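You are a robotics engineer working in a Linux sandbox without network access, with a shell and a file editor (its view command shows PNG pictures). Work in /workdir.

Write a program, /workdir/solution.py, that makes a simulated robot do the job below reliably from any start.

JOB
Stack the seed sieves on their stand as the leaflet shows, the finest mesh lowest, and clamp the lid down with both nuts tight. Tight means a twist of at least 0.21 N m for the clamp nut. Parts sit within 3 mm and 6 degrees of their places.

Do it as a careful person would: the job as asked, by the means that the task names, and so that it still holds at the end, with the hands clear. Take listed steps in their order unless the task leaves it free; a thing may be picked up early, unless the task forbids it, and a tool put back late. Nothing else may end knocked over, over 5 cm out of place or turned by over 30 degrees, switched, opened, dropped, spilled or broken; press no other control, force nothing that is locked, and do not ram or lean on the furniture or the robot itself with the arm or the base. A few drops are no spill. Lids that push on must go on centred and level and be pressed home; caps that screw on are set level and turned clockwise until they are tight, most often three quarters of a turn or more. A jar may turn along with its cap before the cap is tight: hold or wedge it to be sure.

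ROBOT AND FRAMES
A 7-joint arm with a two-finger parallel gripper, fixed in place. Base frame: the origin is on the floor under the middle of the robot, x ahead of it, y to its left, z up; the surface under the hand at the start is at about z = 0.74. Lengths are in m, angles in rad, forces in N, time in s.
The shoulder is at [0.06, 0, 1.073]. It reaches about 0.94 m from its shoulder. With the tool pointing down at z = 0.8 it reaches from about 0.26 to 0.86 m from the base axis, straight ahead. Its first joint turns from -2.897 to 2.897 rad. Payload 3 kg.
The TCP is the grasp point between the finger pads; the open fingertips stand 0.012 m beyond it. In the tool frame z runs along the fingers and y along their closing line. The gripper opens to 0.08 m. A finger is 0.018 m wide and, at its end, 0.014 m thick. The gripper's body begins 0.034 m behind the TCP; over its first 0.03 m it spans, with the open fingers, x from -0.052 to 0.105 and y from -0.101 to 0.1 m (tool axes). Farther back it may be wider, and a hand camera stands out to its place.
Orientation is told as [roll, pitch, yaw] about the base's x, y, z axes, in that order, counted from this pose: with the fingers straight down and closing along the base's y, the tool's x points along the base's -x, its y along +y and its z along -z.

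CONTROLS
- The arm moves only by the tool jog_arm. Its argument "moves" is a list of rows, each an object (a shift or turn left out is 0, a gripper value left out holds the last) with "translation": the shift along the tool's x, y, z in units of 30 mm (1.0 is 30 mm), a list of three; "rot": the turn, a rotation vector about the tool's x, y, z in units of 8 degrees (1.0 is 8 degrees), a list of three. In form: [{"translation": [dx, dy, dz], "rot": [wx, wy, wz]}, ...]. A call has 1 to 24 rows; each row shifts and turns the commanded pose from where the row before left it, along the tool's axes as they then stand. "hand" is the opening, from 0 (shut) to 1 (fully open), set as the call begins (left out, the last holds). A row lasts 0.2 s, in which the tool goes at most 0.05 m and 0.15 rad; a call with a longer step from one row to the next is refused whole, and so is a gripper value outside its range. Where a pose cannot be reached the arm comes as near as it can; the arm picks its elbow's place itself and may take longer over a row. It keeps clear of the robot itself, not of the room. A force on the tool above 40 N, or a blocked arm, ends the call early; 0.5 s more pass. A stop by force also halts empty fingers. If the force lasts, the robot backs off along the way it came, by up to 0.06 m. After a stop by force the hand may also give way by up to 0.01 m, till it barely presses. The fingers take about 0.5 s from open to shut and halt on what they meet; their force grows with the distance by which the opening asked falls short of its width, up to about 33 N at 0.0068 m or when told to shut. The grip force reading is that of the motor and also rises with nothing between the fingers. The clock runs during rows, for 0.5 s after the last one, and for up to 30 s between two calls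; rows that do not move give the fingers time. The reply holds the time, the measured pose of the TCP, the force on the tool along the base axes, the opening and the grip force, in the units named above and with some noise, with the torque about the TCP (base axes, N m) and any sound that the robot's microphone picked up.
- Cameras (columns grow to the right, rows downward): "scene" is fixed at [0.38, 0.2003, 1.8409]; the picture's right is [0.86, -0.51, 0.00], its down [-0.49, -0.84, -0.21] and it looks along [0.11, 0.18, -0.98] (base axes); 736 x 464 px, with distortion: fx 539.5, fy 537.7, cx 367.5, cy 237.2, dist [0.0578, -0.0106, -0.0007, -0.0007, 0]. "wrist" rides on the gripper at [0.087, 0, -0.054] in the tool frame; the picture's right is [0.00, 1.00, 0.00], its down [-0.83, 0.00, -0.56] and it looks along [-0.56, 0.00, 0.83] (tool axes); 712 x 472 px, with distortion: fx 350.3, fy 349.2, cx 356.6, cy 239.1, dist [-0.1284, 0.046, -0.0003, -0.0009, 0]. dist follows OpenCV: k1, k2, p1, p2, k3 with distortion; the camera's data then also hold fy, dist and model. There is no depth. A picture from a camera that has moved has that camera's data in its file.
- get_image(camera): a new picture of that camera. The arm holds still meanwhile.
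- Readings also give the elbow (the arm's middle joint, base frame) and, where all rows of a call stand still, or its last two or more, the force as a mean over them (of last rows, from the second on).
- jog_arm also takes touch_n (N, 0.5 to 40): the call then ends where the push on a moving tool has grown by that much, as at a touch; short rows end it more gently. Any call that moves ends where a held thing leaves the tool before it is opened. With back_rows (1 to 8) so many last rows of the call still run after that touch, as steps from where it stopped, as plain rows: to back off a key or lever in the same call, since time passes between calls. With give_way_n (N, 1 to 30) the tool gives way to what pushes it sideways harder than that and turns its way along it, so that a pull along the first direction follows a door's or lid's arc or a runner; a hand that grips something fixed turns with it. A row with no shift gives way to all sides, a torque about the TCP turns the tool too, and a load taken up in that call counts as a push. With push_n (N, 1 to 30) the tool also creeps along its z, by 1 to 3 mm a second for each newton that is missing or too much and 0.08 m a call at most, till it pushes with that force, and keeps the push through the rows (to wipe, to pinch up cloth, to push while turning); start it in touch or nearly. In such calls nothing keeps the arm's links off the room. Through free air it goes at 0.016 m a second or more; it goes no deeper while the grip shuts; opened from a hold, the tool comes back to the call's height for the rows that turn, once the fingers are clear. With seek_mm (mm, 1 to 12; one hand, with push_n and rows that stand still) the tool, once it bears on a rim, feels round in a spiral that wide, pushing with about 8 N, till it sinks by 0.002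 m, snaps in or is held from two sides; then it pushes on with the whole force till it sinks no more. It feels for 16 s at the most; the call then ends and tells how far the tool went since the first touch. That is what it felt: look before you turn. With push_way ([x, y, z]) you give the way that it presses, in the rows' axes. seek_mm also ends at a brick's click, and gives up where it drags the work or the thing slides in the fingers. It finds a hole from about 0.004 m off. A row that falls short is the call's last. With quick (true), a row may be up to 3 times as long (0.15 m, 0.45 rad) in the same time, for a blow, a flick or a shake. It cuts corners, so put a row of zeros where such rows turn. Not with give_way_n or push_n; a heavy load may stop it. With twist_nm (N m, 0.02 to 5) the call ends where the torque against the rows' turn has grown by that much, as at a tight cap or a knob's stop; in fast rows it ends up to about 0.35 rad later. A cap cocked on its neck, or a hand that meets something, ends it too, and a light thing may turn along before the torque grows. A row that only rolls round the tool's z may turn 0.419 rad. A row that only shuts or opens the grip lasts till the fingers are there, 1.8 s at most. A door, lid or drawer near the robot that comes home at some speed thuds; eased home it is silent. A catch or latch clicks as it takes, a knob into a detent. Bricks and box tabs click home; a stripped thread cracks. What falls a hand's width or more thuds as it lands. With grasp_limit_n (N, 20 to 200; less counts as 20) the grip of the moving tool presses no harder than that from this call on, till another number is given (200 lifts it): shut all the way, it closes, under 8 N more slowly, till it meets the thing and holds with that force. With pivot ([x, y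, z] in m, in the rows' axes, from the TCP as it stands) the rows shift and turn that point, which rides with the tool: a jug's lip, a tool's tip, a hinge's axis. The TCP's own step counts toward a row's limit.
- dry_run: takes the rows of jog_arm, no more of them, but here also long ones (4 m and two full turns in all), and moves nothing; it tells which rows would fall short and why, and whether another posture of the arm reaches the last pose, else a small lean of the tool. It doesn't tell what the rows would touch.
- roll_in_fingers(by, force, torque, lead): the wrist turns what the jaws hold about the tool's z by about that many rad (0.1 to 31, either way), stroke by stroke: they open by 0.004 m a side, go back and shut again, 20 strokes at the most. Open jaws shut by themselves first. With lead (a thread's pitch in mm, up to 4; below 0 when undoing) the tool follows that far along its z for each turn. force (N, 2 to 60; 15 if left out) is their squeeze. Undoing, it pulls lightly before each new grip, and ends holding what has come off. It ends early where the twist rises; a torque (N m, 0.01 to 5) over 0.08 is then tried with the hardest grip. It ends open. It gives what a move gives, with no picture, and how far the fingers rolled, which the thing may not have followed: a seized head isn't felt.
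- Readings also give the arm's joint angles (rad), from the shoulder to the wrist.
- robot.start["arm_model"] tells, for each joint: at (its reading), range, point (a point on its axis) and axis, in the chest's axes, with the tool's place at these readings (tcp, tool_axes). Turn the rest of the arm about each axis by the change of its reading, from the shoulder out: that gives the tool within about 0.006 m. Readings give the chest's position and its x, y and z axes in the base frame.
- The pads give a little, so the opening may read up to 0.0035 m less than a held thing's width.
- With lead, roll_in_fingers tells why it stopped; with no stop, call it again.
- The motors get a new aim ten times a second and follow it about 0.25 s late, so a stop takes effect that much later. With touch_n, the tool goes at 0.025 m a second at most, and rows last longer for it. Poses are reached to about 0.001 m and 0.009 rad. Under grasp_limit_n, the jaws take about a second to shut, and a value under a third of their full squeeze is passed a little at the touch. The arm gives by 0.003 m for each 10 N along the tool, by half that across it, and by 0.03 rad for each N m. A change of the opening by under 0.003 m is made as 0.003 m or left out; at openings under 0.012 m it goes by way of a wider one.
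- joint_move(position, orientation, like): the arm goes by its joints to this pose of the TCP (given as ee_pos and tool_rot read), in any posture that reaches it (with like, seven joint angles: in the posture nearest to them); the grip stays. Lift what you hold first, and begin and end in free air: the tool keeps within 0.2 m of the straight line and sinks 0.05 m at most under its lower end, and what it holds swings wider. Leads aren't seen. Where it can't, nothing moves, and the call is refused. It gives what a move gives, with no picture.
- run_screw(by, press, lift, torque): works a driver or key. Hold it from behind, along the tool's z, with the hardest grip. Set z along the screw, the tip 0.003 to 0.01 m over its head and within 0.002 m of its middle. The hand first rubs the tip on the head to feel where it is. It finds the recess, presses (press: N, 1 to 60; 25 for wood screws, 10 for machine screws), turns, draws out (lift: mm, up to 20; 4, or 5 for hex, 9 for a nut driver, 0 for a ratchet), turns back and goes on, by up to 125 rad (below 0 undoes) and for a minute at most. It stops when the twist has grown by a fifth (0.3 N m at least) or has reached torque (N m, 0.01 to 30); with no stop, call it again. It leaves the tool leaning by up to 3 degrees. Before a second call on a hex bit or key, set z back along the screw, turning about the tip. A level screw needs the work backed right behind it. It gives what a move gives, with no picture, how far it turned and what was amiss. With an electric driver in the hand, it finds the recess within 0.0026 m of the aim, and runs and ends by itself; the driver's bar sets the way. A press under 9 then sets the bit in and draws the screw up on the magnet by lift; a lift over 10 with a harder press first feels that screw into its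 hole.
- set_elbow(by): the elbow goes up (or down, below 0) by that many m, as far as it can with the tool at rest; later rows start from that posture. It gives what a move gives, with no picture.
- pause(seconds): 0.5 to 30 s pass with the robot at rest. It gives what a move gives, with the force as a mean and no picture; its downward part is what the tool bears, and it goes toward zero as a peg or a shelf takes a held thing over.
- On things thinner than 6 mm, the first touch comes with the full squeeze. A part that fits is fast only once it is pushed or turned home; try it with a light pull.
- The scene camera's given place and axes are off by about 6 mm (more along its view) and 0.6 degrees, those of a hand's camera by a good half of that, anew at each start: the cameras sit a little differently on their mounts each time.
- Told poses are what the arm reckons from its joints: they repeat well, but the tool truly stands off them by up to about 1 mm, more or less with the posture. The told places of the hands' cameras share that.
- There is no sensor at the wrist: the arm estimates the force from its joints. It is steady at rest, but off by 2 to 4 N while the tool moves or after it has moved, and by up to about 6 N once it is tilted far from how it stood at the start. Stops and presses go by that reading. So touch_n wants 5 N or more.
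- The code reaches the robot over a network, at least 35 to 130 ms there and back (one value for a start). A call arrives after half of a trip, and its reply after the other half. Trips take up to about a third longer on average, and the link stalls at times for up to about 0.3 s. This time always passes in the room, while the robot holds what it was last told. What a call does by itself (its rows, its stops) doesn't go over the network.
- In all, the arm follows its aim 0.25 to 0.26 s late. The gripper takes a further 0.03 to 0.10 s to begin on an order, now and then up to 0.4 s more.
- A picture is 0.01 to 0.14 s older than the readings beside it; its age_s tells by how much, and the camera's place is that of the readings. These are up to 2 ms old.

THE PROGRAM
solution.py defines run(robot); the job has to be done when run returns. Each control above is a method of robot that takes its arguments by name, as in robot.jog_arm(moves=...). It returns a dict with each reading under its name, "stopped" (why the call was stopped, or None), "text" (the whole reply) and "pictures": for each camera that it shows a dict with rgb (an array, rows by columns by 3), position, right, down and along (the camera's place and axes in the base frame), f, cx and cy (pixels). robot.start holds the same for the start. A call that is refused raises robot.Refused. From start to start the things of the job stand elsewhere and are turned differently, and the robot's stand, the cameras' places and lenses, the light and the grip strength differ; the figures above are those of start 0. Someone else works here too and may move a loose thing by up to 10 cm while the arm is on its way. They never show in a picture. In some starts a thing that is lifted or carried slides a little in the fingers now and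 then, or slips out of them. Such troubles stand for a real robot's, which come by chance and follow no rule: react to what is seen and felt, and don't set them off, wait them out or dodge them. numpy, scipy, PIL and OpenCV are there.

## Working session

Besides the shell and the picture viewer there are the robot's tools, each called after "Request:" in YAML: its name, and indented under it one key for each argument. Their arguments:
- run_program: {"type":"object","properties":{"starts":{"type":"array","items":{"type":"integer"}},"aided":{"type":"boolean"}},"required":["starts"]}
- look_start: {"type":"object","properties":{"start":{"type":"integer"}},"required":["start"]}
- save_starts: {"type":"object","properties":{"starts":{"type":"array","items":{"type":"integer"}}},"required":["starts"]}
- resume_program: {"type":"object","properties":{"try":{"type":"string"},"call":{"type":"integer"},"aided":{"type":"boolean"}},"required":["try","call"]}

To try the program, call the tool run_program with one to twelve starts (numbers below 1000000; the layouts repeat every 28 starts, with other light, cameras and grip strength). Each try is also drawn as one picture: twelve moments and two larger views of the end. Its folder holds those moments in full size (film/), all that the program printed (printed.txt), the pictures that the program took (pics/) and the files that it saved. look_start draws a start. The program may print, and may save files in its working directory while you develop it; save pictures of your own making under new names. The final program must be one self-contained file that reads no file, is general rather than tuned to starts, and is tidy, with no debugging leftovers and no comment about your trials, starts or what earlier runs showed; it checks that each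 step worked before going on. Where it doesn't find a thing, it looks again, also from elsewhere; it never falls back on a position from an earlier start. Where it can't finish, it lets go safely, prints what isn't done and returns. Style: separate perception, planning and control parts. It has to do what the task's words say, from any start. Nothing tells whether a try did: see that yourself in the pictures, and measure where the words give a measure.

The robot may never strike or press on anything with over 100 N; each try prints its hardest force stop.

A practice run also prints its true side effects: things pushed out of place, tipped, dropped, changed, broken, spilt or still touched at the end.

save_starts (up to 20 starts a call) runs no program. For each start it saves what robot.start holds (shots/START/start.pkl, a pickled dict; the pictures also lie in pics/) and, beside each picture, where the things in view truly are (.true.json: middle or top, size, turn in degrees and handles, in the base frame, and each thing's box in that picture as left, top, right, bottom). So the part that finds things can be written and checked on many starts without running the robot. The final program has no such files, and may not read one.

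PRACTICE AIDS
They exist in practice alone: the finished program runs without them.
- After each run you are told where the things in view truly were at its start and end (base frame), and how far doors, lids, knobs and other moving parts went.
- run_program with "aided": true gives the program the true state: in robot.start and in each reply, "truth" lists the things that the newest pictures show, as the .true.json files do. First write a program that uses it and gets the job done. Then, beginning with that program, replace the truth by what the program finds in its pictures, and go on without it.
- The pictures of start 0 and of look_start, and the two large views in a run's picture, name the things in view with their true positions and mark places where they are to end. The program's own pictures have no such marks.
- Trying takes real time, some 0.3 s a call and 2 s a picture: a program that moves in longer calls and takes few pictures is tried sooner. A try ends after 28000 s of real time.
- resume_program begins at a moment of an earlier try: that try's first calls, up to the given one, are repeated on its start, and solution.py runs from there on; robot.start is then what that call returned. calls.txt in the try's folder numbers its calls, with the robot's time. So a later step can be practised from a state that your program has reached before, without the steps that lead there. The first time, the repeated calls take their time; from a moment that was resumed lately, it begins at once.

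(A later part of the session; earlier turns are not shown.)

```bash
cd /workdir && cat src/a_geometry.py src/b_shapes.py src/c_view.py
```

```text
"""Stack the seed sieves on their stand, finest mesh lowest, and clamp the lid down.

Lengths are in metres, angles in radians, forces in newtons.  The file has five parts:
geometry, the shapes of the things, perception, planning and control.
"""
from contextlib import suppress
from copy import copy
from dataclasses import dataclass, replace
from functools import cached_property
from itertools import combinations, product

import cv2
import numpy as np
from scipy.optimize import least_squares
from scipy.spatial.transform import Rotation

# ======================================================================================
# Geometry
# ======================================================================================

UP = np.array([0.0, 0.0, 1.0])
TOOL_DOWN = np.diag([-1.0, 1.0, -1.0])
SHOULDER = np.array([0.06, 0.0, 1.073])


def turn(vector):
    """Rotation matrix (or matrices) of a rotation vector (or vectors)."""
    return Rotation.from_rotvec(vector).as_matrix()


def turn_vector(matrix):
    return Rotation.from_matrix(matrix).as_rotvec()


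def heading(angle):
    """Level unit vector at this angle from the base's x."""
    return np.array([np.cos(angle), np.sin(angle), 0.0])


def bearing(point):
    """The direction in which a point lies from the robot's shoulder."""
    return np.arctan2(point[1] - SHOULDER[1], point[0] - SHOULDER[0])


def distance_out(points):
    return length((points - SHOULDER)[..., :2])


def grid_round(centre, radius, step):
    """Points of a level grid within a circle."""
    ticks = np.arange(-np.floor(radius / step), radius / step + 1e-9) * step
    offsets = np.stack(np.meshgrid(ticks, ticks, [0.0]), -1).reshape(-1, 3)
    return centre + offsets[length(offsets) <= radius + 1e-9]


def wrap(angle, middle=0.0, period=2 * np.pi):
    """The same angle, within half a period of `middle`."""
    return (angle - middle + period / 2) % period - period / 2 + middle


def length(vectors):
    return np.linalg.norm(vectors, axis=-1)


def unit(vectors):
    return vectors / np.maximum(length(vectors), 1e-12)[..., None]


def swing(start, end):
    """Rotation vector of the shortest turn from one unit vector to another."""
    axis = np.cross(start, end)
    return unit(axis) * np.arctan2(length(axis), start @ end)


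class Pose:
    """A rigid frame: origin `p`, axes in the columns of `R`."""

    def __init__(self, p=(0, 0, 0), R=np.eye(3)):
        self.p, self.R = np.array(p, float), np.array(R, float)

    def __matmul__(self, other):
        return Pose(self.out(other.p), self.R @ other.R)

    def inverse(self):
        return Pose(-self.p @ self.R, self.R.T)

    def out(self, points):
        return np.asarray(points) @ self.R.T + self.p

    def into(self, points):
        return (np.asarray(points) - self.p) @ self.R

    def shifted(self, by):
        return Pose(self.p + by, self.R)

    def at_height(self, z):
        return Pose([*self.p[:2], z], self.R)

    def towards(self, other, share):
        return Pose(self.p + share * (other.p - self.p), self.R @ turn(share * turn_vector(self.R.T @ other.R)))

    def apart(self, other):
        """One figure for how far two poses differ: a radian counts as 0.1 m."""
        return length(other.p - self.p) + 0.1 * length(turn_vector(self.R.T @ other.R))

    @property
    def yaw(self):
        return np.arctan2(self.R[1, 0], self.R[0, 0])

    @property
    def tilt(self):
        return np.arccos(np.clip(self.R[2, 2], -1, 1))


def upright(point, yaw=0.0):
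    return Pose(point, turn(UP * yaw))


# ======================================================================================
# Shapes of the things
# ======================================================================================

def line(start, end, count):
    """Edge samples along a straight line: rows of a point and the edge's direction."""
    start, span = np.array(start, float), np.subtract(end, start)
    steps = (np.arange(count)[:, None] + 0.5) / count
    return np.hstack([start + steps * span, np.tile(unit(span), (count, 1))])


def circle(centre, radius, z):
    """Edge samples round a level circle."""
    angle = np.linspace(0, 2 * np.pi, int(20 + 1800 * radius), endpoint=False)
    cos, sin, zero = np.cos(angle), np.sin(angle), 0 * angle
    return np.column_stack([centre[0] + radius * cos, centre[1] + radius * sin, zero + z, -sin, cos, zero])


class Prism:
    """An upright solid, round (`radius`) or oblong (`half`), with holes given as (x, radius).

    The upper edges of a `rounded` one show only where they are part of its outline; a `bevel` shows two edges.
    """

    SKIN = 0.0001

    def __init__(self, bottom, top, radius=None, half=None, at=(0, 0), holes=(), blind=False, rounded=False, bevel=0.0):
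        self.bottom, self.top, self.radius, self.rounded, self.bevel = bottom, top, radius, rounded, bevel
        self.hole_ends = (top,) if blind else (bottom, top)
        self.at = np.array(at, float)
        self.half = np.array(half or (radius, radius))
        self.holes = [(self.at + (x, 0), bore) for x, bore in holes]

    def moved(self, x, z):
        other = copy(self)
        other.bottom, other.top, other.at = self.bottom + z, self.top + z, self.at + (x, 0)
        other.hole_ends = tuple(end + z for end in self.hole_ends)
        other.holes = [(centre + (x, 0), bore) for centre, bore in self.holes]
        return other

    def border(self, grown):
        """Points round the top face, so far outside its edge."""
        return self.outline(self.top, grown)[:, :3]

    def outline(self, z, grown=0.0):
        if self.radius:
            return circle(self.at, self.radius + grown, z)
        corners = self.at + (self.half + grown) * [(1, 1), (-1, 1), (-1, -1), (1, -1)]
        return np.vstack([line([*a, z], [*b, z], int(np.clip(length(b - a) / 0.004, 2, 50)))
                          for a, b in zip(corners, np.roll(corners, -1, 0))])

    def edges(self, eye):
        level = np.vstack([self.outline(self.bottom), self.outline(self.top, -self.bevel)]
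                          + [circle(*hole, z) * (1, 1, 1, -1, -1, 1) for hole in self.holes for z in self.hole_ends])
        crease = (level[:, 2] > self.top - self.SKIN) & (np.cross(eye - level[:, :3], level[:, 3:])[:, 2] > 0)
        parts = [level[~crease] if self.rounded else level]
        if self.bevel:
            parts.append(self.outline(self.top - self.bevel))
        away = eye[:2] - self.at
        count = int((self.top - self.bottom) / 0.003)
        if self.radius and count and length(away) > self.radius:
            for side in (-1, 1):
                angle = np.arctan2(away[1], away[0]) + side * np.arccos(self.radius / length(away))
                foot = self.at + self.radius * heading(angle)[:2]
                parts.append(line([*foot, self.bottom], [*foot, self.top], count))
        return np.vstack(parts)

    def hides(self, eye, points):
        """Which of the points does this solid screen from the eye?"""
        rays = eye - points + 1e-12
        low = (np.r_[self.at - self.half, self.bottom] + self.SKIN - points) / rays
        high = (np.r_[self.at + self.half, self.top - self.bevel] - self.SKIN - points) / rays
        enter, leave = np.minimum(low, high).max(1).clip(0, None), np.maximum(low, high).min(1).clip(None, 1)
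        flat, way = points[:, :2], rays[:, :2]
        if self.radius:
            speed = (way ** 2).sum(1)
            nearest = ((self.at - flat) * way).sum(1) / speed
            miss = length(flat + nearest[:, None] * way - self.at)
            chord = np.sqrt(((self.radius - self.SKIN) ** 2 - miss ** 2).clip(0, None) / speed)
            enter, leave = np.maximum(enter, nearest - chord), np.minimum(leave, nearest + chord)
        hidden = enter < leave
        for centre, bore in self.holes:
            hidden &= np.maximum(*(length(flat + t[:, None] * way - centre) for t in (enter, leave))) > bore + self.SKIN
        return hidden

    def distance(self, points):
        """How far the points are from this solid; below zero within it."""
        flat = points[:, :2] - self.at
        beside = length(flat) - self.radius if self.radius else abs(flat) - self.half
        beyond = np.column_stack([beside, np.maximum(self.bottom - points[:, 2], points[:, 2] - self.top)])
        return length(beyond.clip(0, None)) + beyond.max(1).clip(None, 0)

    def surface(self):
        levels = np.linspace(self.bottom, self.top, 2 + int((self.top - self.bottom) / 0.015))
        return np.vstack([self.outline(z)[::3 if self.radius else 1, :3] for z in levels])


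class Wire:
    """Straight edges that hide nothing, given as pairs of ends."""

    def __init__(self, *segments):
        self.samples = np.vstack([line(*segment, 20) for segment in segments])

    def edges(self, eye):
        return self.samples

    def hides(self, eye, points):
        return np.zeros(len(points), bool)


class Card(Wire):
    """A card that leans back, from its foot at y = `foot` to its top at y = `crest`."""

    def __init__(self, half_width, foot, crest, height):
        self.corner = np.array([-half_width, foot, 0.005])
        across, upward = np.array([2 * half_width, 0, 0]), np.array([0, crest - foot, height - 0.005])
        self.axes = np.array([across, upward, unit(np.cross(across, upward))])
        corners = self.corner + [(0, 0, 0), (1, 0, 0), (1, 1, 0), (0, 1, 0)] @ self.axes
        super().__init__(*zip(corners, np.roll(corners, -1, 0)))

    def hides(self, eye, points):
        eye, points = ((x - self.corner) @ np.linalg.inv(self.axes) for x in (eye, points))
        meet = points + (points[:, 2:] / (points[:, 2:] - eye[2] + 1e-12)) * (eye - points)
        return (points[:, 2] < -0.001) & (eye[2] > 0) & (abs(meet[:, :2] - 0.5) < 0.51).all(1)

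    def border(self, grown):
        return self.samples[:, :3] + grown * np.cross(self.samples[:, 3:], self.axes[2])

    def surface(self):
        return self.corner + list(product(np.linspace(0, 1, 18), np.linspace(0, 1, 13), [0])) @ self.axes


@dataclass(frozen=True, eq=False)
class Kind:
    """A sort of thing.  Its origin is the middle of its underside; it is known by its first solid."""
    name: str
    solids: tuple
    colour: tuple = None   # in a picture that is balanced on the table's wood
    grip: float = 0.0      # width of the place by which it is held
    patch: tuple = None    # radius and height of a ring on which a round thing shows its colour

    @cached_property
    def surface(self):
        return np.vstack([solid.surface() for solid in self.solids])

    @cached_property
    def bounds(self):
        return self.surface.min(0), self.surface.max(0)

    @property
    def height(self):
        return self.bounds[1][2]

    @cached_property
    def radius(self):
        return length(self.surface[:, :2]).max()


@dataclass(eq=False)
class Body:
    kind: Kind
    pose: Pose
    match: float = 0.0     # how well its edges agree with the pictures, up to 1

    def hides(self, eye, points):
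        eye, points = self.pose.into(eye), self.pose.into(points)
        return np.any([solid.hides(eye, points) for solid in self.kind.solids], 0)

    def gap(self, points, enough=0.05):
        """The distance to the nearest of the points, up to `enough`."""
        local = self.pose.into(points)
        low, high = self.kind.bounds
        local = local[((local > low - enough) & (local < high + enough)).all(1)]
        return min(solid.distance(local).min(initial=enough) for solid in self.kind.solids)

    def covers(self, point):
        """Is the point within its outline, seen from above?"""
        solid, local = self.kind.solids[0], self.pose.into(point)[:2]
        return length(local) < solid.radius if solid.radius else (abs(local) < solid.half).all()

    @property
    def axis(self):
        return self.pose.R[:, 2]

    @property
    def middle(self):
        return self.pose.out(UP * self.kind.height / 2)

    @property
    def surface(self):
        return self.pose.out(self.kind.surface)


TABLE_Z = 0.740
WOOD = (165, 143, 112)
TRAY_HALF, TRAY_FLOOR, TRAY_RIM, RISER_TOP = (0.165, 0.120), 0.005, 0.009, 0.013
POST_X, SHOULDER_Z, STUD_TOP = 0.066, 0.187, 0.213
BASE_TOP, STACK_PITCH, WALL_RADIUS, SIEVE_FLOOR = 0.016, 0.024, 0.0365, 0.007


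def sieve_kind(name, colour):
    wall = Prism(0.0063, 0.0299, 0.0379, holes=[(0, 0.0355)], blind=True, rounded=True)
    return Kind(name, (wall, Prism(0, SIEVE_FLOOR, 0.0317)), colour, 0.0036, (WALL_RADIUS, 0.025))


def tray_kind(name, fittings=()):
    x, y = TRAY_HALF
    floor = Prism(0, TRAY_FLOOR, half=(x - 0.006, y - 0.006))
    rims = [Prism(0, TRAY_RIM, half=(x, 0.003), at=(0, side * (y - 0.003))) for side in (-1, 1)]
    rims += [Prism(0, TRAY_RIM, half=(0.003, y), at=(side * (x - 0.003), 0)) for side in (-1, 1)]
    return Kind(name, (floor, *rims, *fittings), (111, 113, 115))


STAND = Kind('stand', (
    Prism(0.003, 0.014, half=(0.0798, 0.0548)),
    Prism(BASE_TOP, 0.022, 0.0399, holes=[(0, 0.0348)]),
    *(Prism(BASE_TOP, SHOULDER_Z, 0.0069, at=(x, 0)) for x in (-POST_X, POST_X)),
    *(Prism(SHOULDER_Z, 0.2122, 0.00385, at=(x, 0)) for x in (-POST_X, POST_X))), (57, 67, 64))
# In the leaflet's order: the pan, then the meshes from the finest to the coarsest.
SIEVES = (sieve_kind('catch pan', (101, 100, 101)),
          sieve_kind('blue sieve', (38, 55, 92)),
          sieve_kind('green sieve', (42, 75, 50)),
          sieve_kind('yellow sieve', (140, 119, 49)),
          sieve_kind('orange sieve', (132, 73, 35)),
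          sieve_kind('red sieve', (101, 38, 34)))
LID = Kind('lid', (Prism(0.0061, 0.0093, 0.0379, bevel=0.0012), Prism(0, 0.0061, 0.033),
                   Prism(0.0105, 0.0272, 0.0109, bevel=0.0012)), (42, 41, 41), 0.021, (0.006, 0.024))
BAR = Kind('clamp bar', (Prism(0, 0.010, half=(0.0809, 0.0119), holes=[(-POST_X, 0.0047), (POST_X, 0.0047)]),),
           (52, 52, 54), 0.0235)
WASHER = Kind('washer', (Prism(0, 0.002, 0.011, holes=[(0, 0.0042)]),), (120, 113, 106), 0.021, (0.0075, 0.002))
NUT = Kind('nut', (Prism(0.0041, 0.015, 0.014, holes=[(0, 0.0042)], blind=True),), (40, 38, 36), 0.0262, (0.009, 0.013))
LEAFLET = Kind('leaflet', (Card(0.21, -0.097, 0.052, 0.265),), (175, 171, 166))
SIEVE_TRAY = tray_kind('sieve tray')
PARTS_TRAY = tray_kind('parts tray', (
    *(Prism(TRAY_FLOOR, RISER_TOP, half=(0.004, 0.020), at=(x, -0.075)) for x in (0.0, 0.1)),
    *(Prism(TRAY_FLOOR, RISER_TOP, half=(0.0035, 0.015), at=(x, 0.005)) for x in (0.06, 0.12)),
    *(Prism(TRAY_FLOOR, RISER_TOP, 0.003, at=(x, 0.075)) for x in (0.06, 0.12))))
PADS = Kind('edges of the open finger pads', tuple(Wire(*np.array([
    [(8.93, 42.0, 8.95), (8.93, 47.0, 8.95)], [(8.93, 49.21, 6.9), (8.93, 49.26, -4.3)],
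    [(6.9, 47.88, -6.32), (-5.8, 47.88, -6.32)], [(-7.85, 41.0, -6.32), (-7.85, 47.0, -6.32)],
]) * (1, side, 1) / 1000) for side in (-1, 1)))


def fingers(opening):
    """The two fingers in the tool frame, as far as they screen the camera."""
    solids = []
    for side in (-1, 1):
        solids += [Prism(-0.008, 0.0128, half=(0.0098, 0.0078), at=(0, side * (opening / 2 + 0.0072))),
                   Prism(-0.045, -0.005, half=(0.012, 0.013), at=(0, side * (opening / 2 + 0.019)))]
    return Kind('fingers', tuple(solids))


# ======================================================================================
# Perception
# ======================================================================================

TOLD_MOUNT = Pose([0.08546, 0.00006, -0.05339], Rotation.from_euler('xyz', [-34.23, -0.02, 89.98], degrees=True).as_matrix())


def sample(image, pixels, how=cv2.INTER_LINEAR):
    """The image's values at these (column, row) places; zero outside it."""
    grid = np.nan_to_num(pixels).clip(-9, 9999).astype(np.float32)
    count = grid.size // 2
    rows = np.pad(grid.reshape(-1, 2), ((0, 1024 - count % 1024), (0, 0))).reshape(-1, 1024, 2)
    values = cv2.remap(image, rows, None, how).reshape((-1,) + image.shape[2:])
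    return values[:count].reshape(grid.shape[:-1] + image.shape[2:])


class Camera:
    """What calibration finds out about the wrist camera: its true mount and its colour gains."""

    def __init__(self):
        self.mount = TOLD_MOUNT
        self.gains = np.ones(3, np.float32)


class View:
    """One wrist picture, freed of distortion, with the tool's pose at that time and what of the hand is in the way."""

    PAD = np.array([40, 24])

    def __init__(self, picture, camera, opening):
        rgb = np.asarray(picture['rgb'], np.float32)
        lens = np.array([[picture['f'], 0, picture['cx']], [0, picture.get('fy', picture['f']), picture['cy']], [0, 0, 1]])
        padded = lens.copy()
        padded[:2, 2] += self.PAD
        size = tuple(int(n) for n in rgb.shape[1::-1] + 2 * self.PAD)
        maps = cv2.initUndistortRectifyMap(lens, np.array(picture.get('dist', np.zeros(5))), None, padded, size, cv2.CV_32FC1)
        self.image = cv2.remap(rgb, *maps, cv2.INTER_CUBIC, borderMode=cv2.BORDER_REPLICATE)
        self.inside = cv2.remap(np.pad(np.ones(np.subtract(rgb.shape[:2], 6), np.float32), 3), *maps, cv2.INTER_NEAREST)
        self.focal, self.centre = padded.diagonal()[:2], padded[:2, 2]
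        axes = np.column_stack([picture['right'], picture['down'], picture['along']])
        self.tool = Pose(picture['position'], turn(turn_vector(axes))) @ TOLD_MOUNT.inverse()
        self.camera = camera
        self.hand = [Body(fingers(opening), self.tool)]

    @property
    def eye(self):
        return self.tool @ self.camera.mount

    def project(self, points):
        local = self.eye.into(points)
        return local[..., :2] / local[..., 2:].clip(1e-3, None) * self.focal + self.centre

    def rays(self, pixels):
        flat = (np.asarray(pixels) - self.centre) / self.focal
        return unit(np.concatenate([flat, np.ones_like(flat[..., :1])], -1)) @ self.eye.R.T

    def sees(self, points, screens=()):
        """Which points are in the picture and not behind one of the bodies in `screens`?"""
        seen, eye = sample(self.inside, self.project(points)) > 0.99, self.eye.p
        for body in screens:
            seen &= ~body.hides(eye, points)
        return seen

    def colours(self, points):
        return sample(self.smooth, self.project(points)) * self.camera.gains

    def edge_pixels(self, points, directions):
        """Where edge samples fall in the picture, and the edges' normals there."""
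        pixels = self.project(points)
        along = unit(self.project(points + 1e-4 * directions) - pixels)
        return pixels, along[..., ::-1] * (-1, 1)

    @cached_property
    def smooth(self):
        return cv2.GaussianBlur(self.image, (0, 0), 0.7)

    @cached_property
    def edge_field(self):
        """For each pixel, cosine and sine of twice the edge normal's angle, times the edge's clarity."""
        soft = cv2.GaussianBlur(self.image, (0, 0), 0.9)
        gx, gy = (cv2.Sobel(soft, cv2.CV_32F, *order, scale=1 / 8) for order in ((1, 0), (0, 1)))
        field = np.dstack([(gx * gx - gy * gy).mean(2), (2 * gx * gy).mean(2)])
        slope = np.sqrt(length(field))
        crest = slope / (cv2.dilate(slope, np.ones((3, 3))) + 1e-6)
        clarity = crest * slope / (slope + 1.0 + 0.015 * soft.mean(2)) * self.inside
        return (unit(field) * clarity[..., None]).astype(np.float32)

    def agreement(self, pixels, normals):
        """From -1 to 1: is there an edge with this normal at this pixel?"""
        field = sample(self.edge_field, pixels)
        nx, ny = normals[..., 0], normals[..., 1]
        return field[..., 0] * (nx * nx - ny * ny) + field[..., 1] * 2 * nx * ny

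    def nearest_edges(self, pixels, normals, reach):
        """The picture's own edge within `reach` pixels along each normal, and a weight for it."""
        steps = np.arange(-reach - 0.75, reach + 0.8, 0.25)
        across = pixels[:, None] + steps[:, None] * normals[:, None]
        along = normals[:, None, ::-1] * (-1, 1)
        profile = np.mean([sample(self.smooth, across + k * along, cv2.INTER_CUBIC) for k in (-1.5, 0, 1.5)], 0)
        slope = length(profile[:, 4:] - profile[:, :-4]) / np.sqrt(3)
        slope = cv2.GaussianBlur(slope, (5, 1), 1.2, borderType=cv2.BORDER_REPLICATE)
        left, mid, right = slope[:, :-2], slope[:, 1:-1], slope[:, 2:]
        steps = steps[3:-3]
        peaks = mid * (mid > left) * (mid >= right)
        best = np.arange(len(peaks)), (peaks / (1 + (steps / reach) ** 2)).argmax(1)
        bend = np.minimum(left[best] - 2 * mid[best] + right[best], -1e-6)
        offset = steps[best[1]] + (0.125 * (left[best] - right[best]) / bend).clip(-0.2, 0.2)
        return pixels + offset[:, None] * normals, peaks[best] ** 2 / (peaks[best] ** 2 + 16)


def visible_edges(body, view, screens):
    """The body's edge samples, in its own frame, that this view shows."""
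    eye = body.pose.into(view.eye.p)
    edges = np.vstack([solid.edges(eye) for solid in body.kind.solids])
    screens = [body, *screens] + ([] if body.kind is PADS else view.hand)
    return edges[view.sees(body.pose.out(edges[:, :3]), screens)]


def posed_edges(view, edges, p, R):
    """Pixels and normals of a body's edge samples, for one pose or a stack of poses."""
    turned = np.swapaxes(R, -1, -2)
    return view.edge_pixels(edges[:, :3] @ turned + p[..., None, :], edges[:, 3:] @ turned)


def match_in(view, body, screens):
    """How well the body's edges agree with this one picture."""
    edges = visible_edges(body, view, screens)
    return view.agreement(*posed_edges(view, edges, body.pose.p, body.pose.R)).mean() if len(edges) >= 12 else 0.0


def fit(body, views, spread, screens=(), frame=None, tries=1500):
    """The body in the nearby pose at which its edges lie best on those of the pictures.

    `spread` says how far off its pose may be: three shifts and three turns, along and about the axes
    of `frame` (the base's axes through the body's middle, if left out).  A random search finds the
    right edges; least squares then puts the model on them.
    """
    spread = np.array(spread, float)
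    free = spread > 0
    frame = frame or Pose(body.middle)

    def poses(x):
        change = np.zeros(x.shape[:-1] + (6,))
        change[..., free] = x * spread[free]
        rotation = turn(change[..., 3:] @ frame.R.T)
        return frame.p + rotation @ (body.pose.p - frame.p) + change[..., :3] @ frame.R.T, rotation @ body.pose.R

    def shown(x):
        moved = Body(body.kind, Pose(*poses(x)))
        pairs = [(view, visible_edges(moved, view, screens)) for view in views]
        return [pair for pair in pairs if len(pair[1]) >= 12]

    def match(x, pairs):
        scores = [view.agreement(*posed_edges(view, edges, *poses(x))) for view, edges in pairs]
        return np.concatenate(scores, -1).mean(-1) if scores else np.zeros(x.shape[:-1])

    def misses(x, found):
        pose = Pose(*poses(x))
        return np.concatenate([((view.project(pose.out(points)) - pixels) * normals).sum(1)
                               for view, points, normals, pixels, _ in found])

    x = np.zeros(free.sum())
    random = np.random.default_rng(0)
    for scale, count in ((1, tries), (0.4, tries // 2), (0.15, tries // 4), (0.05, tries // 8)):
        trials = np.vstack([x, x + scale * random.standard_normal((count, len(x)))])
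        sparse = [(view, edges[::1 + len(edges) // 150]) for view, edges in shown(x)]
        x = trials[np.argmax(match(trials, sparse) - 0.004 * (trials ** 2).sum(1))]
    for reach in (3.0, 2.5, 2.0, 1.5, 1.5):
        found = []
        for view, edges in shown(x):
            pixels, normals = posed_edges(view, edges, *poses(x))
            found.append((view, edges[:, :3], normals, *view.nearest_edges(pixels, normals, reach)))
        if not found:
            break
        clarity = np.concatenate([entry[-1] for entry in found])
        for _ in range(3):
            miss = misses(x, found)
            slopes = np.column_stack([(misses(x + step, found) - miss) * 1e3 for step in np.eye(len(x)) / 1e3])
            weight = clarity / (1 + (3 * miss / reach) ** 2) * 400 / max(len(miss), 60)
            normal = slopes.T @ (slopes * weight[:, None]) + np.eye(len(x))
            x = x - np.linalg.solve(normal, slopes.T @ (weight * miss) + x)
    return Body(body.kind, Pose(*poses(x)), float(match(x, shown(x))))
```

```bash
cd /workdir && cat src/d_calib.py src/e_detect.py; cat dev/ed.py
```

```text
def feature_pairs(views):
    """Pixels that look alike in two views: a list of (view, view, pixels, pixels)."""
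    sift, found, pairs = cv2.SIFT_create(contrastThreshold=0.01), [], []
    for view in views:
        grey = cv2.cvtColor(view.image * view.camera.gains, cv2.COLOR_RGB2GRAY).clip(0, 255).astype(np.uint8)
        keys, looks = sift.detectAndCompute(grey, view.inside.astype(np.uint8))
        small = [i for i, key in enumerate(keys) if key.size < 8]
        if len(small) > 10:
            found.append((view, np.array([keys[i].pt for i in small]) - 0.25, looks[small]))
    for (first, pixels_a, looks_a), (second, pixels_b, looks_b) in combinations(found, 2):
        alike = [(best.queryIdx, best.trainIdx) for best, other in cv2.BFMatcher().knnMatch(looks_a, looks_b, k=2)
                 if best.distance < 0.8 * other.distance]
        if alike and length(first.eye.p - second.eye.p) > 0.03:
            a, b = np.transpose(alike)
            pairs.append((first, second, pixels_a[a], pixels_b[b]))
    return pairs


def ray_gaps(first, second, pixels_a, pixels_b):
    """By how many pixels matching rays of two views miss each other."""
    base = unit(second.eye.p - first.eye.p)
    rays_b = second.rays(pixels_b)
    across_a, across_b = np.cross(base, first.rays(pixels_a)), np.cross(base, rays_b)
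    return first.focal[0] * (across_a * rays_b).sum(1) / np.hypot(length(across_a), length(across_b))


def calibrate(camera, views):
    """Find the camera's true mount from pictures taken with the hand open; tell whether it worked.

    The finger pads give its place, and features seen in several pictures give its turn.
    """
    still = copy(views[0])
    still.image = np.mean([view.image for view in views], 0)
    for cached in ('smooth', 'edge_field'):
        vars(still).pop(cached, None)
    pairs = feature_pairs(views)

    def settle_on_pads(spread):
        pads = fit(Body(PADS, still.tool), [still], spread, frame=still.tool, tries=6000)
        camera.mount = pads.pose.inverse() @ still.eye
        return pads.match

    def gaps(rotation, mount):
        camera.mount = Pose(R=turn(rotation)) @ mount
        misses = np.concatenate([ray_gaps(*pair) for pair in pairs] + [np.zeros(1)])
        return np.r_[misses, 50 * turn_vector(camera.mount.R @ TOLD_MOUNT.R.T)]

    camera.mount = TOLD_MOUNT
    settle_on_pads([0.004] * 3 + [0.005] * 3)
    for scale in (1.0, 0.35):
        mount = camera.mount
        gaps(least_squares(gaps, np.zeros(3), args=(mount,), loss='cauchy', f_scale=scale, x_scale=1e-3).x, mount)
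    return settle_on_pads([0.0005] * 3 + [0] * 3) > 0.5


def tone(rgb):
    """Colour as two log ratios, which shade leaves alone, and a log brightness."""
    logs = np.log(np.clip(rgb, 0, None) + np.float32(10))
    return np.stack([logs[..., 0] - logs[..., 1], logs[..., 1] - logs[..., 2], logs.mean(-1)], -1)


def likeness(rgb, colour):
    """From 0 to 1: how like this colour these pixels are."""
    wanted = tone(colour)
    gap = tone(rgb) - wanted
    hue_gap = length(gap[..., :2]) / (0.09 + 0.25 * length(wanted[:2]))
    return np.exp(-0.5 * (hue_gap ** 2 + (gap[..., 2] / 0.35) ** 2)).astype(np.float32)


def balance(camera, views):
    """Set the colour gains so that the table's wood has its usual colour."""
    pixels = np.vstack([view.smooth[::6, ::6].reshape(-1, 3) for view in views])
    red, yellow, level = tone(pixels).T
    wood = (red > 0) & (red < 0.3) & (yellow > 0.1) & (yellow < 0.5) & (level > np.median(level) - 0.2)
    if wood.sum() > 100:
        camera.gains = (WOOD / np.median(pixels[wood], 0)).astype(np.float32)


def looks_right(body, views, screens=()):
    """Has a round thing the colours of its kind?"""
    kind, votes = body.kind, []
    if kind.patch is None:
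        return True
    radius, z = kind.patch
    for view in views:
        own, around = (body.pose.out(circle((0, 0), r, z)[:, :3]) for r in (radius, 0.026))
        own = own[view.sees(own, [*view.hand, *screens])]
        if len(own) < 12:
            continue
        colour = np.median(view.colours(own), 0)
        if kind in SIEVES:
            nearest = min(SIEVES, key=lambda other: length((tone(other.colour) - tone(colour))[:2]))
            votes.append(nearest is kind and likeness(colour, kind.colour) > 0.03)
        elif kind is WASHER:
            votes.append(likeness(colour, kind.colour) > 0.08)
        else:
            darker = np.percentile(tone(view.colours(around))[:, 2], 60) - tone(colour)[2]
            votes.append(darker > 0.3 and likeness(colour, kind.colour) > 0.02)
    return bool(votes) and np.mean(votes) >= 0.5


def best_apart(scores, places, count, apart):
    """Indices of the best scores, no two of them at places nearer than `apart`."""
    scores, chosen = scores.copy(), []
    while len(chosen) < count and len(scores) and scores.max() > 0.1:
        chosen.append(scores.argmax())
        scores[length(places - places[chosen[-1]]) < apart] = 0
    return chosen


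def thinned(points, count):
    return points[np.linspace(0, len(points), count, endpoint=False).astype(int)]


def spot_round(kind, view, places, screens):
    """Poses at which the view may show a round thing: its colour is there, and so is its rim."""
    tint = cv2.dilate(likeness(view.smooth * view.camera.gains, kind.colour), np.ones((9, 9)))
    patch = thinned(circle((0, 0), *kind.patch), 8)[:, :3]
    places = places[sample(tint, view.project(places[:, None] + patch)).mean(1) > 0.15]
    if len(places):
        places = places[view.sees(places + UP * kind.height, screens)]
    if not len(places):
        return []
    rim = thinned(kind.solids[0].outline(kind.solids[0].top), 28)
    fine = np.array(list(product(*[(-0.00225, -0.00075, 0.00075, 0.00225)] * 2, [0])))
    normals = view.edge_pixels(places[:, None] + rim[:, :3], rim[:, 3:])[1]
    scores = np.array([view.agreement(view.project(places[:, None] + (rim[:, :3] + step)), normals).mean(1) for step in fine])
    places = places + fine[scores.argmax(0)]
    return [Pose(places[i]) for i in best_apart(scores.max(0) - 0.12, places, 10, kind.radius)]


def spot_oblong(kind, views, places, yaws, screens, count=2):
    """Poses at which the views may show a straight-sided thing: its colour fills its outline and ends there."""
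    margin = np.clip(0.06 * kind.radius, 0.005, 0.012)
    ring = np.vstack([thinned(kind.solids[0].border(grown), 28) for grown in (-margin, margin)])
    tints = [likeness(view.smooth * view.camera.gains, kind.colour) * view.inside for view in views]
    if kind is not LEAFLET:
        tops = places + UP * kind.solids[0].top
        slack = np.ones((13, 13) if kind is BAR else (80, 80))
        fills = [sample(cv2.dilate(tint, slack), view.project(tops))
                 * view.sees(tops, screens) for view, tint in zip(views, tints)]
        places = places[np.max(fills, 0) > 0.55]
    if not len(places):
        return []
    scores = []
    for yaw in yaws:
        points = (places[:, None] + upright((0, 0, 0), yaw).out(ring)).astype(np.float32)
        pixels = [view.project(points) for view in views]
        seen = sum(sample(view.inside, at) for view, at in zip(views, pixels))
        shade = sum(sample(tint, at) for tint, at in zip(tints, pixels)) / seen.clip(1, None)
        scores.append(shade[:, :28].mean(1) - shade[:, 28:].mean(1))
    best = np.argmax(scores, 0)
    return [upright(places[i], yaws[best[i]]) for i in best_apart(np.max(scores, 0), places, count, kind.radius)]


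def facing_robot(pose):
    """Of a level pose and its half turn, the one whose y points away from the robot."""
    return upright(pose.p, wrap(pose.yaw, bearing(pose.p) - np.pi / 2, np.pi))


def lying_spread(kind):
    """How far a part that lies on the table may be from a first guess at its pose."""
    lean = {NUT: 0.17, WASHER: 0.0, BAR: 0.0}.get(kind, 0.02)
    return [0.0025, 0.0025, 0.001, lean, lean, 0 if kind.patch else 0.03]


def fit_fallen(body, views, screens):
    """Like `fit`, for a part that may lean on something or lie on top of it."""
    pivot, spread = Pose(body.middle), [0.005, 0.005, 0.006, 0.1, 0.1, lying_spread(body.kind)[5]]
    guesses = [pivot @ Pose(R=turn(lean)) @ pivot.inverse() @ body.pose for lean in grid_round(0, 0.45, 0.2)]
    return clearest_first(fit(Body(body.kind, guess), views, spread, screens, tries=3000) for guess in guesses)[0]


def clearest_first(bodies):
    """The bodies in the order of their match, without those that overlap a better one."""
    kept = []
    for body in sorted(bodies, key=lambda body: -body.match):
        if all(length(body.pose.p - better.pose.p) > 1.5 * body.kind.solids[0].half[1] for better in kept):
            kept.append(body)
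    return kept


def in_hand(held, view, screens):
    """The held part with its pose in the tool frame measured anew: first how far it has slid down, then the rest."""
    slid = fit(Body(held.kind, view.tool @ held.pose), [view], [0, 0, 0.003, 0, 0, 0], screens, tries=200)
    spread = [0.002, 0.0005, 0.0015, 0.02, 0.08, 0.02 * (held.kind is BAR)]
    found = fit(slid, [view], spread, screens, frame=view.tool, tries=3000)
    return replace(found, pose=view.tool.inverse() @ found.pose)


class Scene:
    """What is known of the table: the stand with what is on it, the trays, the leaflet and the loose parts."""

    GOOD_MATCH, SURE_MATCH = 0.27, 0.42

    def __init__(self):
        self.stand = self.leaflet = self.stack = None
        self.trays, self.loose = [], []
        self.refuted = []   # parts that a closer look did not show where they were thought to be

    def screens(self):
        """The tall things."""
        stack = self.stack and Body(self.stack, self.stand.pose)
        return [body for body in (self.stand, stack, self.leaflet) if body]

    def lying(self, kind):
        return [body for body in self.loose if body.kind is kind]

    def usual_place(self, kind):
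        """The middle of the tray for this kind of part."""
        return self.stand.pose.out([-0.29 if kind in (*SIEVES, SIEVE_TRAY) else 0.29, 0.03, 0])

    def mount(self, kind, x, z):
        """Note that a part has been put on the stand."""
        solids = self.stack.solids if self.stack else ()
        self.stack = Kind('stack', solids + tuple(solid.moved(x, z) for solid in kind.solids))

    def on_ground(self, places, kind=None):
        """The places, each at the height at which a thing of this kind would lie there."""
        places = np.array(places, float, ndmin=2)
        places[:, 2] = TABLE_Z
        for tray in self.trays:
            local = tray.pose.into(places)[:, :2]
            places[(abs(local) < TRAY_HALF).all(1), 2] = TABLE_Z + TRAY_FLOOR
            overhang = {BAR: (0.05, 0), WASHER: (0.001, 0)}.get(kind)
            for riser in tray.kind.solids:
                if overhang and riser.top == RISER_TOP:
                    places[(abs(local - riser.at) < riser.half + overhang).all(1), 2] = TABLE_Z + RISER_TOP
        return places

    def find_stand(self, views):
        """Search the views for the stand; tell whether it was found."""
        places = grid_round(np.r_[SHOULDER[:2], TABLE_Z], 0.85, 0.006)
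        poses = spot_oblong(STAND, views, places[distance_out(places) > 0.3], np.arange(0, np.pi, 0.09), [], 3)
        poses = [facing_robot(pose) for pose in poses] + ([self.stand.pose] if self.stand else [])
        found = [fit(Body(STAND, pose), views, [0.004, 0.004, 0.002, 0, 0, 0.05],
                     [Body(self.stack, pose)] if self.stack else [], tries=4000) for pose in poses]
        best = max(found, key=lambda body: body.match, default=None)
        if best and best.match > (0.22 if self.stand else self.SURE_MATCH):
            self.stand = best
        return self.stand is best and best is not None

    def refit_stand(self, views, at):
        """Measure the stand's place anew, most exactly for its point `at`; tell whether it is still there."""
        found = fit(self.stand, views, [0.0012, 0.0012, 0.0005, 0.003, 0.003, 0.005],
                    self.screens()[1:], Pose(self.stand.pose.out(at)), tries=3000)
        if found.match < 0.2:
            return False
        self.stand = replace(found, pose=upright(found.pose.out(at), found.pose.yaw) @ Pose(at).inverse())
        return True

    def find_surroundings(self, views):
        """Find the leaflet behind the stand and the two trays beside it; tell whether all were found."""
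        stand = self.stand.pose.at_height(TABLE_Z)
        spread = [0.005, 0.005, 0, 0, 0, 0.025]
        places = grid_round(stand.out([0, 0.33, 0]), 0.2, 0.008)
        for pose in spot_oblong(LEAFLET, views, places, stand.yaw + np.arange(-0.45, 0.46, 0.04), [], 1):
            self.leaflet = fit(Body(LEAFLET, pose), views, spread, [self.stand])
        self.trays = []
        for kind in (SIEVE_TRAY, PARTS_TRAY):
            places = grid_round(np.r_[self.usual_place(kind)[:2], TABLE_Z], 0.18, 0.008)
            for pose in spot_oblong(kind, views, places, stand.yaw + np.arange(-0.45, 0.46, 0.04), [], 1):
                self.trays.append(fit(Body(kind, pose), views, spread, self.screens(), tries=3000))
        return self.leaflet is not None and len(self.trays) == 2

    def find_parts(self, kinds, views):
        """Find the loose parts, the large ones first.  A kind is listed as often as it is to be found."""
        self.loose = []
        for kind in (LID, *SIEVES[::-1], BAR, NUT, WASHER):
            if kind in kinds:
                search = kind, views, self.stand.pose.p, 0.7
                found = [body for body in self.detect(*search) if not self.is_refuted(body, 0.005)]
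                self.loose += (found or self.detect_fallen(*search))[:kinds.count(kind)]

    def track_part(self, part, views):
        """Measure a loose part's pose anew; tell whether the newest view shows it there."""
        screens = self.screens() + self.trays
        found = fit(part, views, lying_spread(part.kind), screens, tries=4000)
        if found.match < self.SURE_MATCH and part.kind is not NUT:
            fallen = fit_fallen(part, views, screens)
            found = fallen if fallen.match > max(self.SURE_MATCH, found.match + 0.1) else found
        there = match_in(views[-1], found, screens) > self.GOOD_MATCH and looks_right(found, views[-1:], self.screens())
        if there:
            part.pose, part.match = found.pose, found.match
        return there

    def is_refuted(self, part, within):
        return any(other.kind is part.kind and length(part.pose.p - other.pose.p) < within for other in self.refuted)

    def shows_in_place(self, step, views, within):
        """Do the views show the step's part in its place on the stand?"""
        place = step.place(self.stand)
        lean = 0.01 if step.kind is BAR else 0.03
        found = fit(Body(step.kind, place), views, [0.001, 0.001, 0.002, lean, lean, 0], self.screens())
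        off = place.inverse() @ found.pose
        return (found.match > self.GOOD_MATCH and length(off.p[:2]) < within and abs(off.p[2]) < 0.004 and off.tilt < 0.09
                and (step.kind is NUT or looks_right(found, views, self.screens())))

    def spot(self, kind, views, near, radius, raised=0.0):
        """Rough guesses at things of this kind within `radius` of a place, so far above the ground."""
        places = grid_round(np.r_[near[:2], 0], radius, 0.006 if kind.patch else 0.004)
        places = self.on_ground(places[abs(distance_out(places) - 0.62) < 0.36], kind) + UP * raised
        if kind.patch:
            poses = [pose for view in views for pose in spot_round(kind, view, places, self.screens()[1:])]
        else:
            poses = map(facing_robot, spot_oblong(kind, views, places, np.arange(0, np.pi, 0.06), self.screens()))
        return [Body(kind, pose) for pose in poses if self.stands_free(Body(kind, pose), views)]

    def detect(self, kind, views, near, radius):
        """The things of this kind that the views show lying level on the ground, the clearest first."""
        found = []
        for guess in self.spot(kind, views, near, radius):
            if all(length(guess.pose.p - body.pose.p) > 0.003 for body in found):
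                body = fit(guess, views, lying_spread(kind), self.screens(), tries=4000 if kind is NUT else 1500)
                if body.match > self.GOOD_MATCH and self.stands_free(body, views):
                    found.append(body)
        return clearest_first(found)

    def detect_fallen(self, kind, views, near, radius):
        """Like `detect`, for things that lean on others or lie on top of them.  Small ones have too few edges for this."""
        if kind in (NUT, WASHER):
            return []
        guesses = [replace(guess, match=sum(match_in(view, guess, self.screens()) for view in views))
                   for raised in (0, 0.01, 0.02, 0.03) for guess in self.spot(kind, views, near, radius, raised)]
        found = [fit_fallen(guess, views, self.screens()) for guess in clearest_first(guesses)[:4]]
        return clearest_first(body for body in found if body.match > self.SURE_MATCH and self.stands_free(body, views))

    def stands_free(self, body, views):
        """Is a find in plain sight and of the right colours, so that it is no part of something else?"""
        rim = body.pose.out(body.kind.solids[0].border(0))
        shown = max(view.sees(rim, [*view.hand, *self.screens()]).mean() for view in views)
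        larger = [other for other in (self.stand, *self.loose) if other.kind.radius > body.kind.radius + 0.005]
        inside = any(other.covers(body.pose.p) for other in larger)
        return shown > 0.6 and not inside and looks_right(body, views, self.screens())


class F:
    def __init__(s,n): s.n='/workdir/src/'+n; s.s=open(s.n).read()
    def rep(s,a,b):
        assert s.s.count(a)==1,(s.s.count(a),a); s.s=s.s.replace(a,b); s.save(); return s
    def cut(s,a,b,new):
        assert s.s.count(a)==1,(s.s.count(a),a); i=s.s.index(a); j=s.s.index(b,i+1) if b else len(s.s); s.s=s.s[:i]+new+s.s[j:]; s.save(); return s
    def save(s): open(s.n,'w').write(s.s)
```

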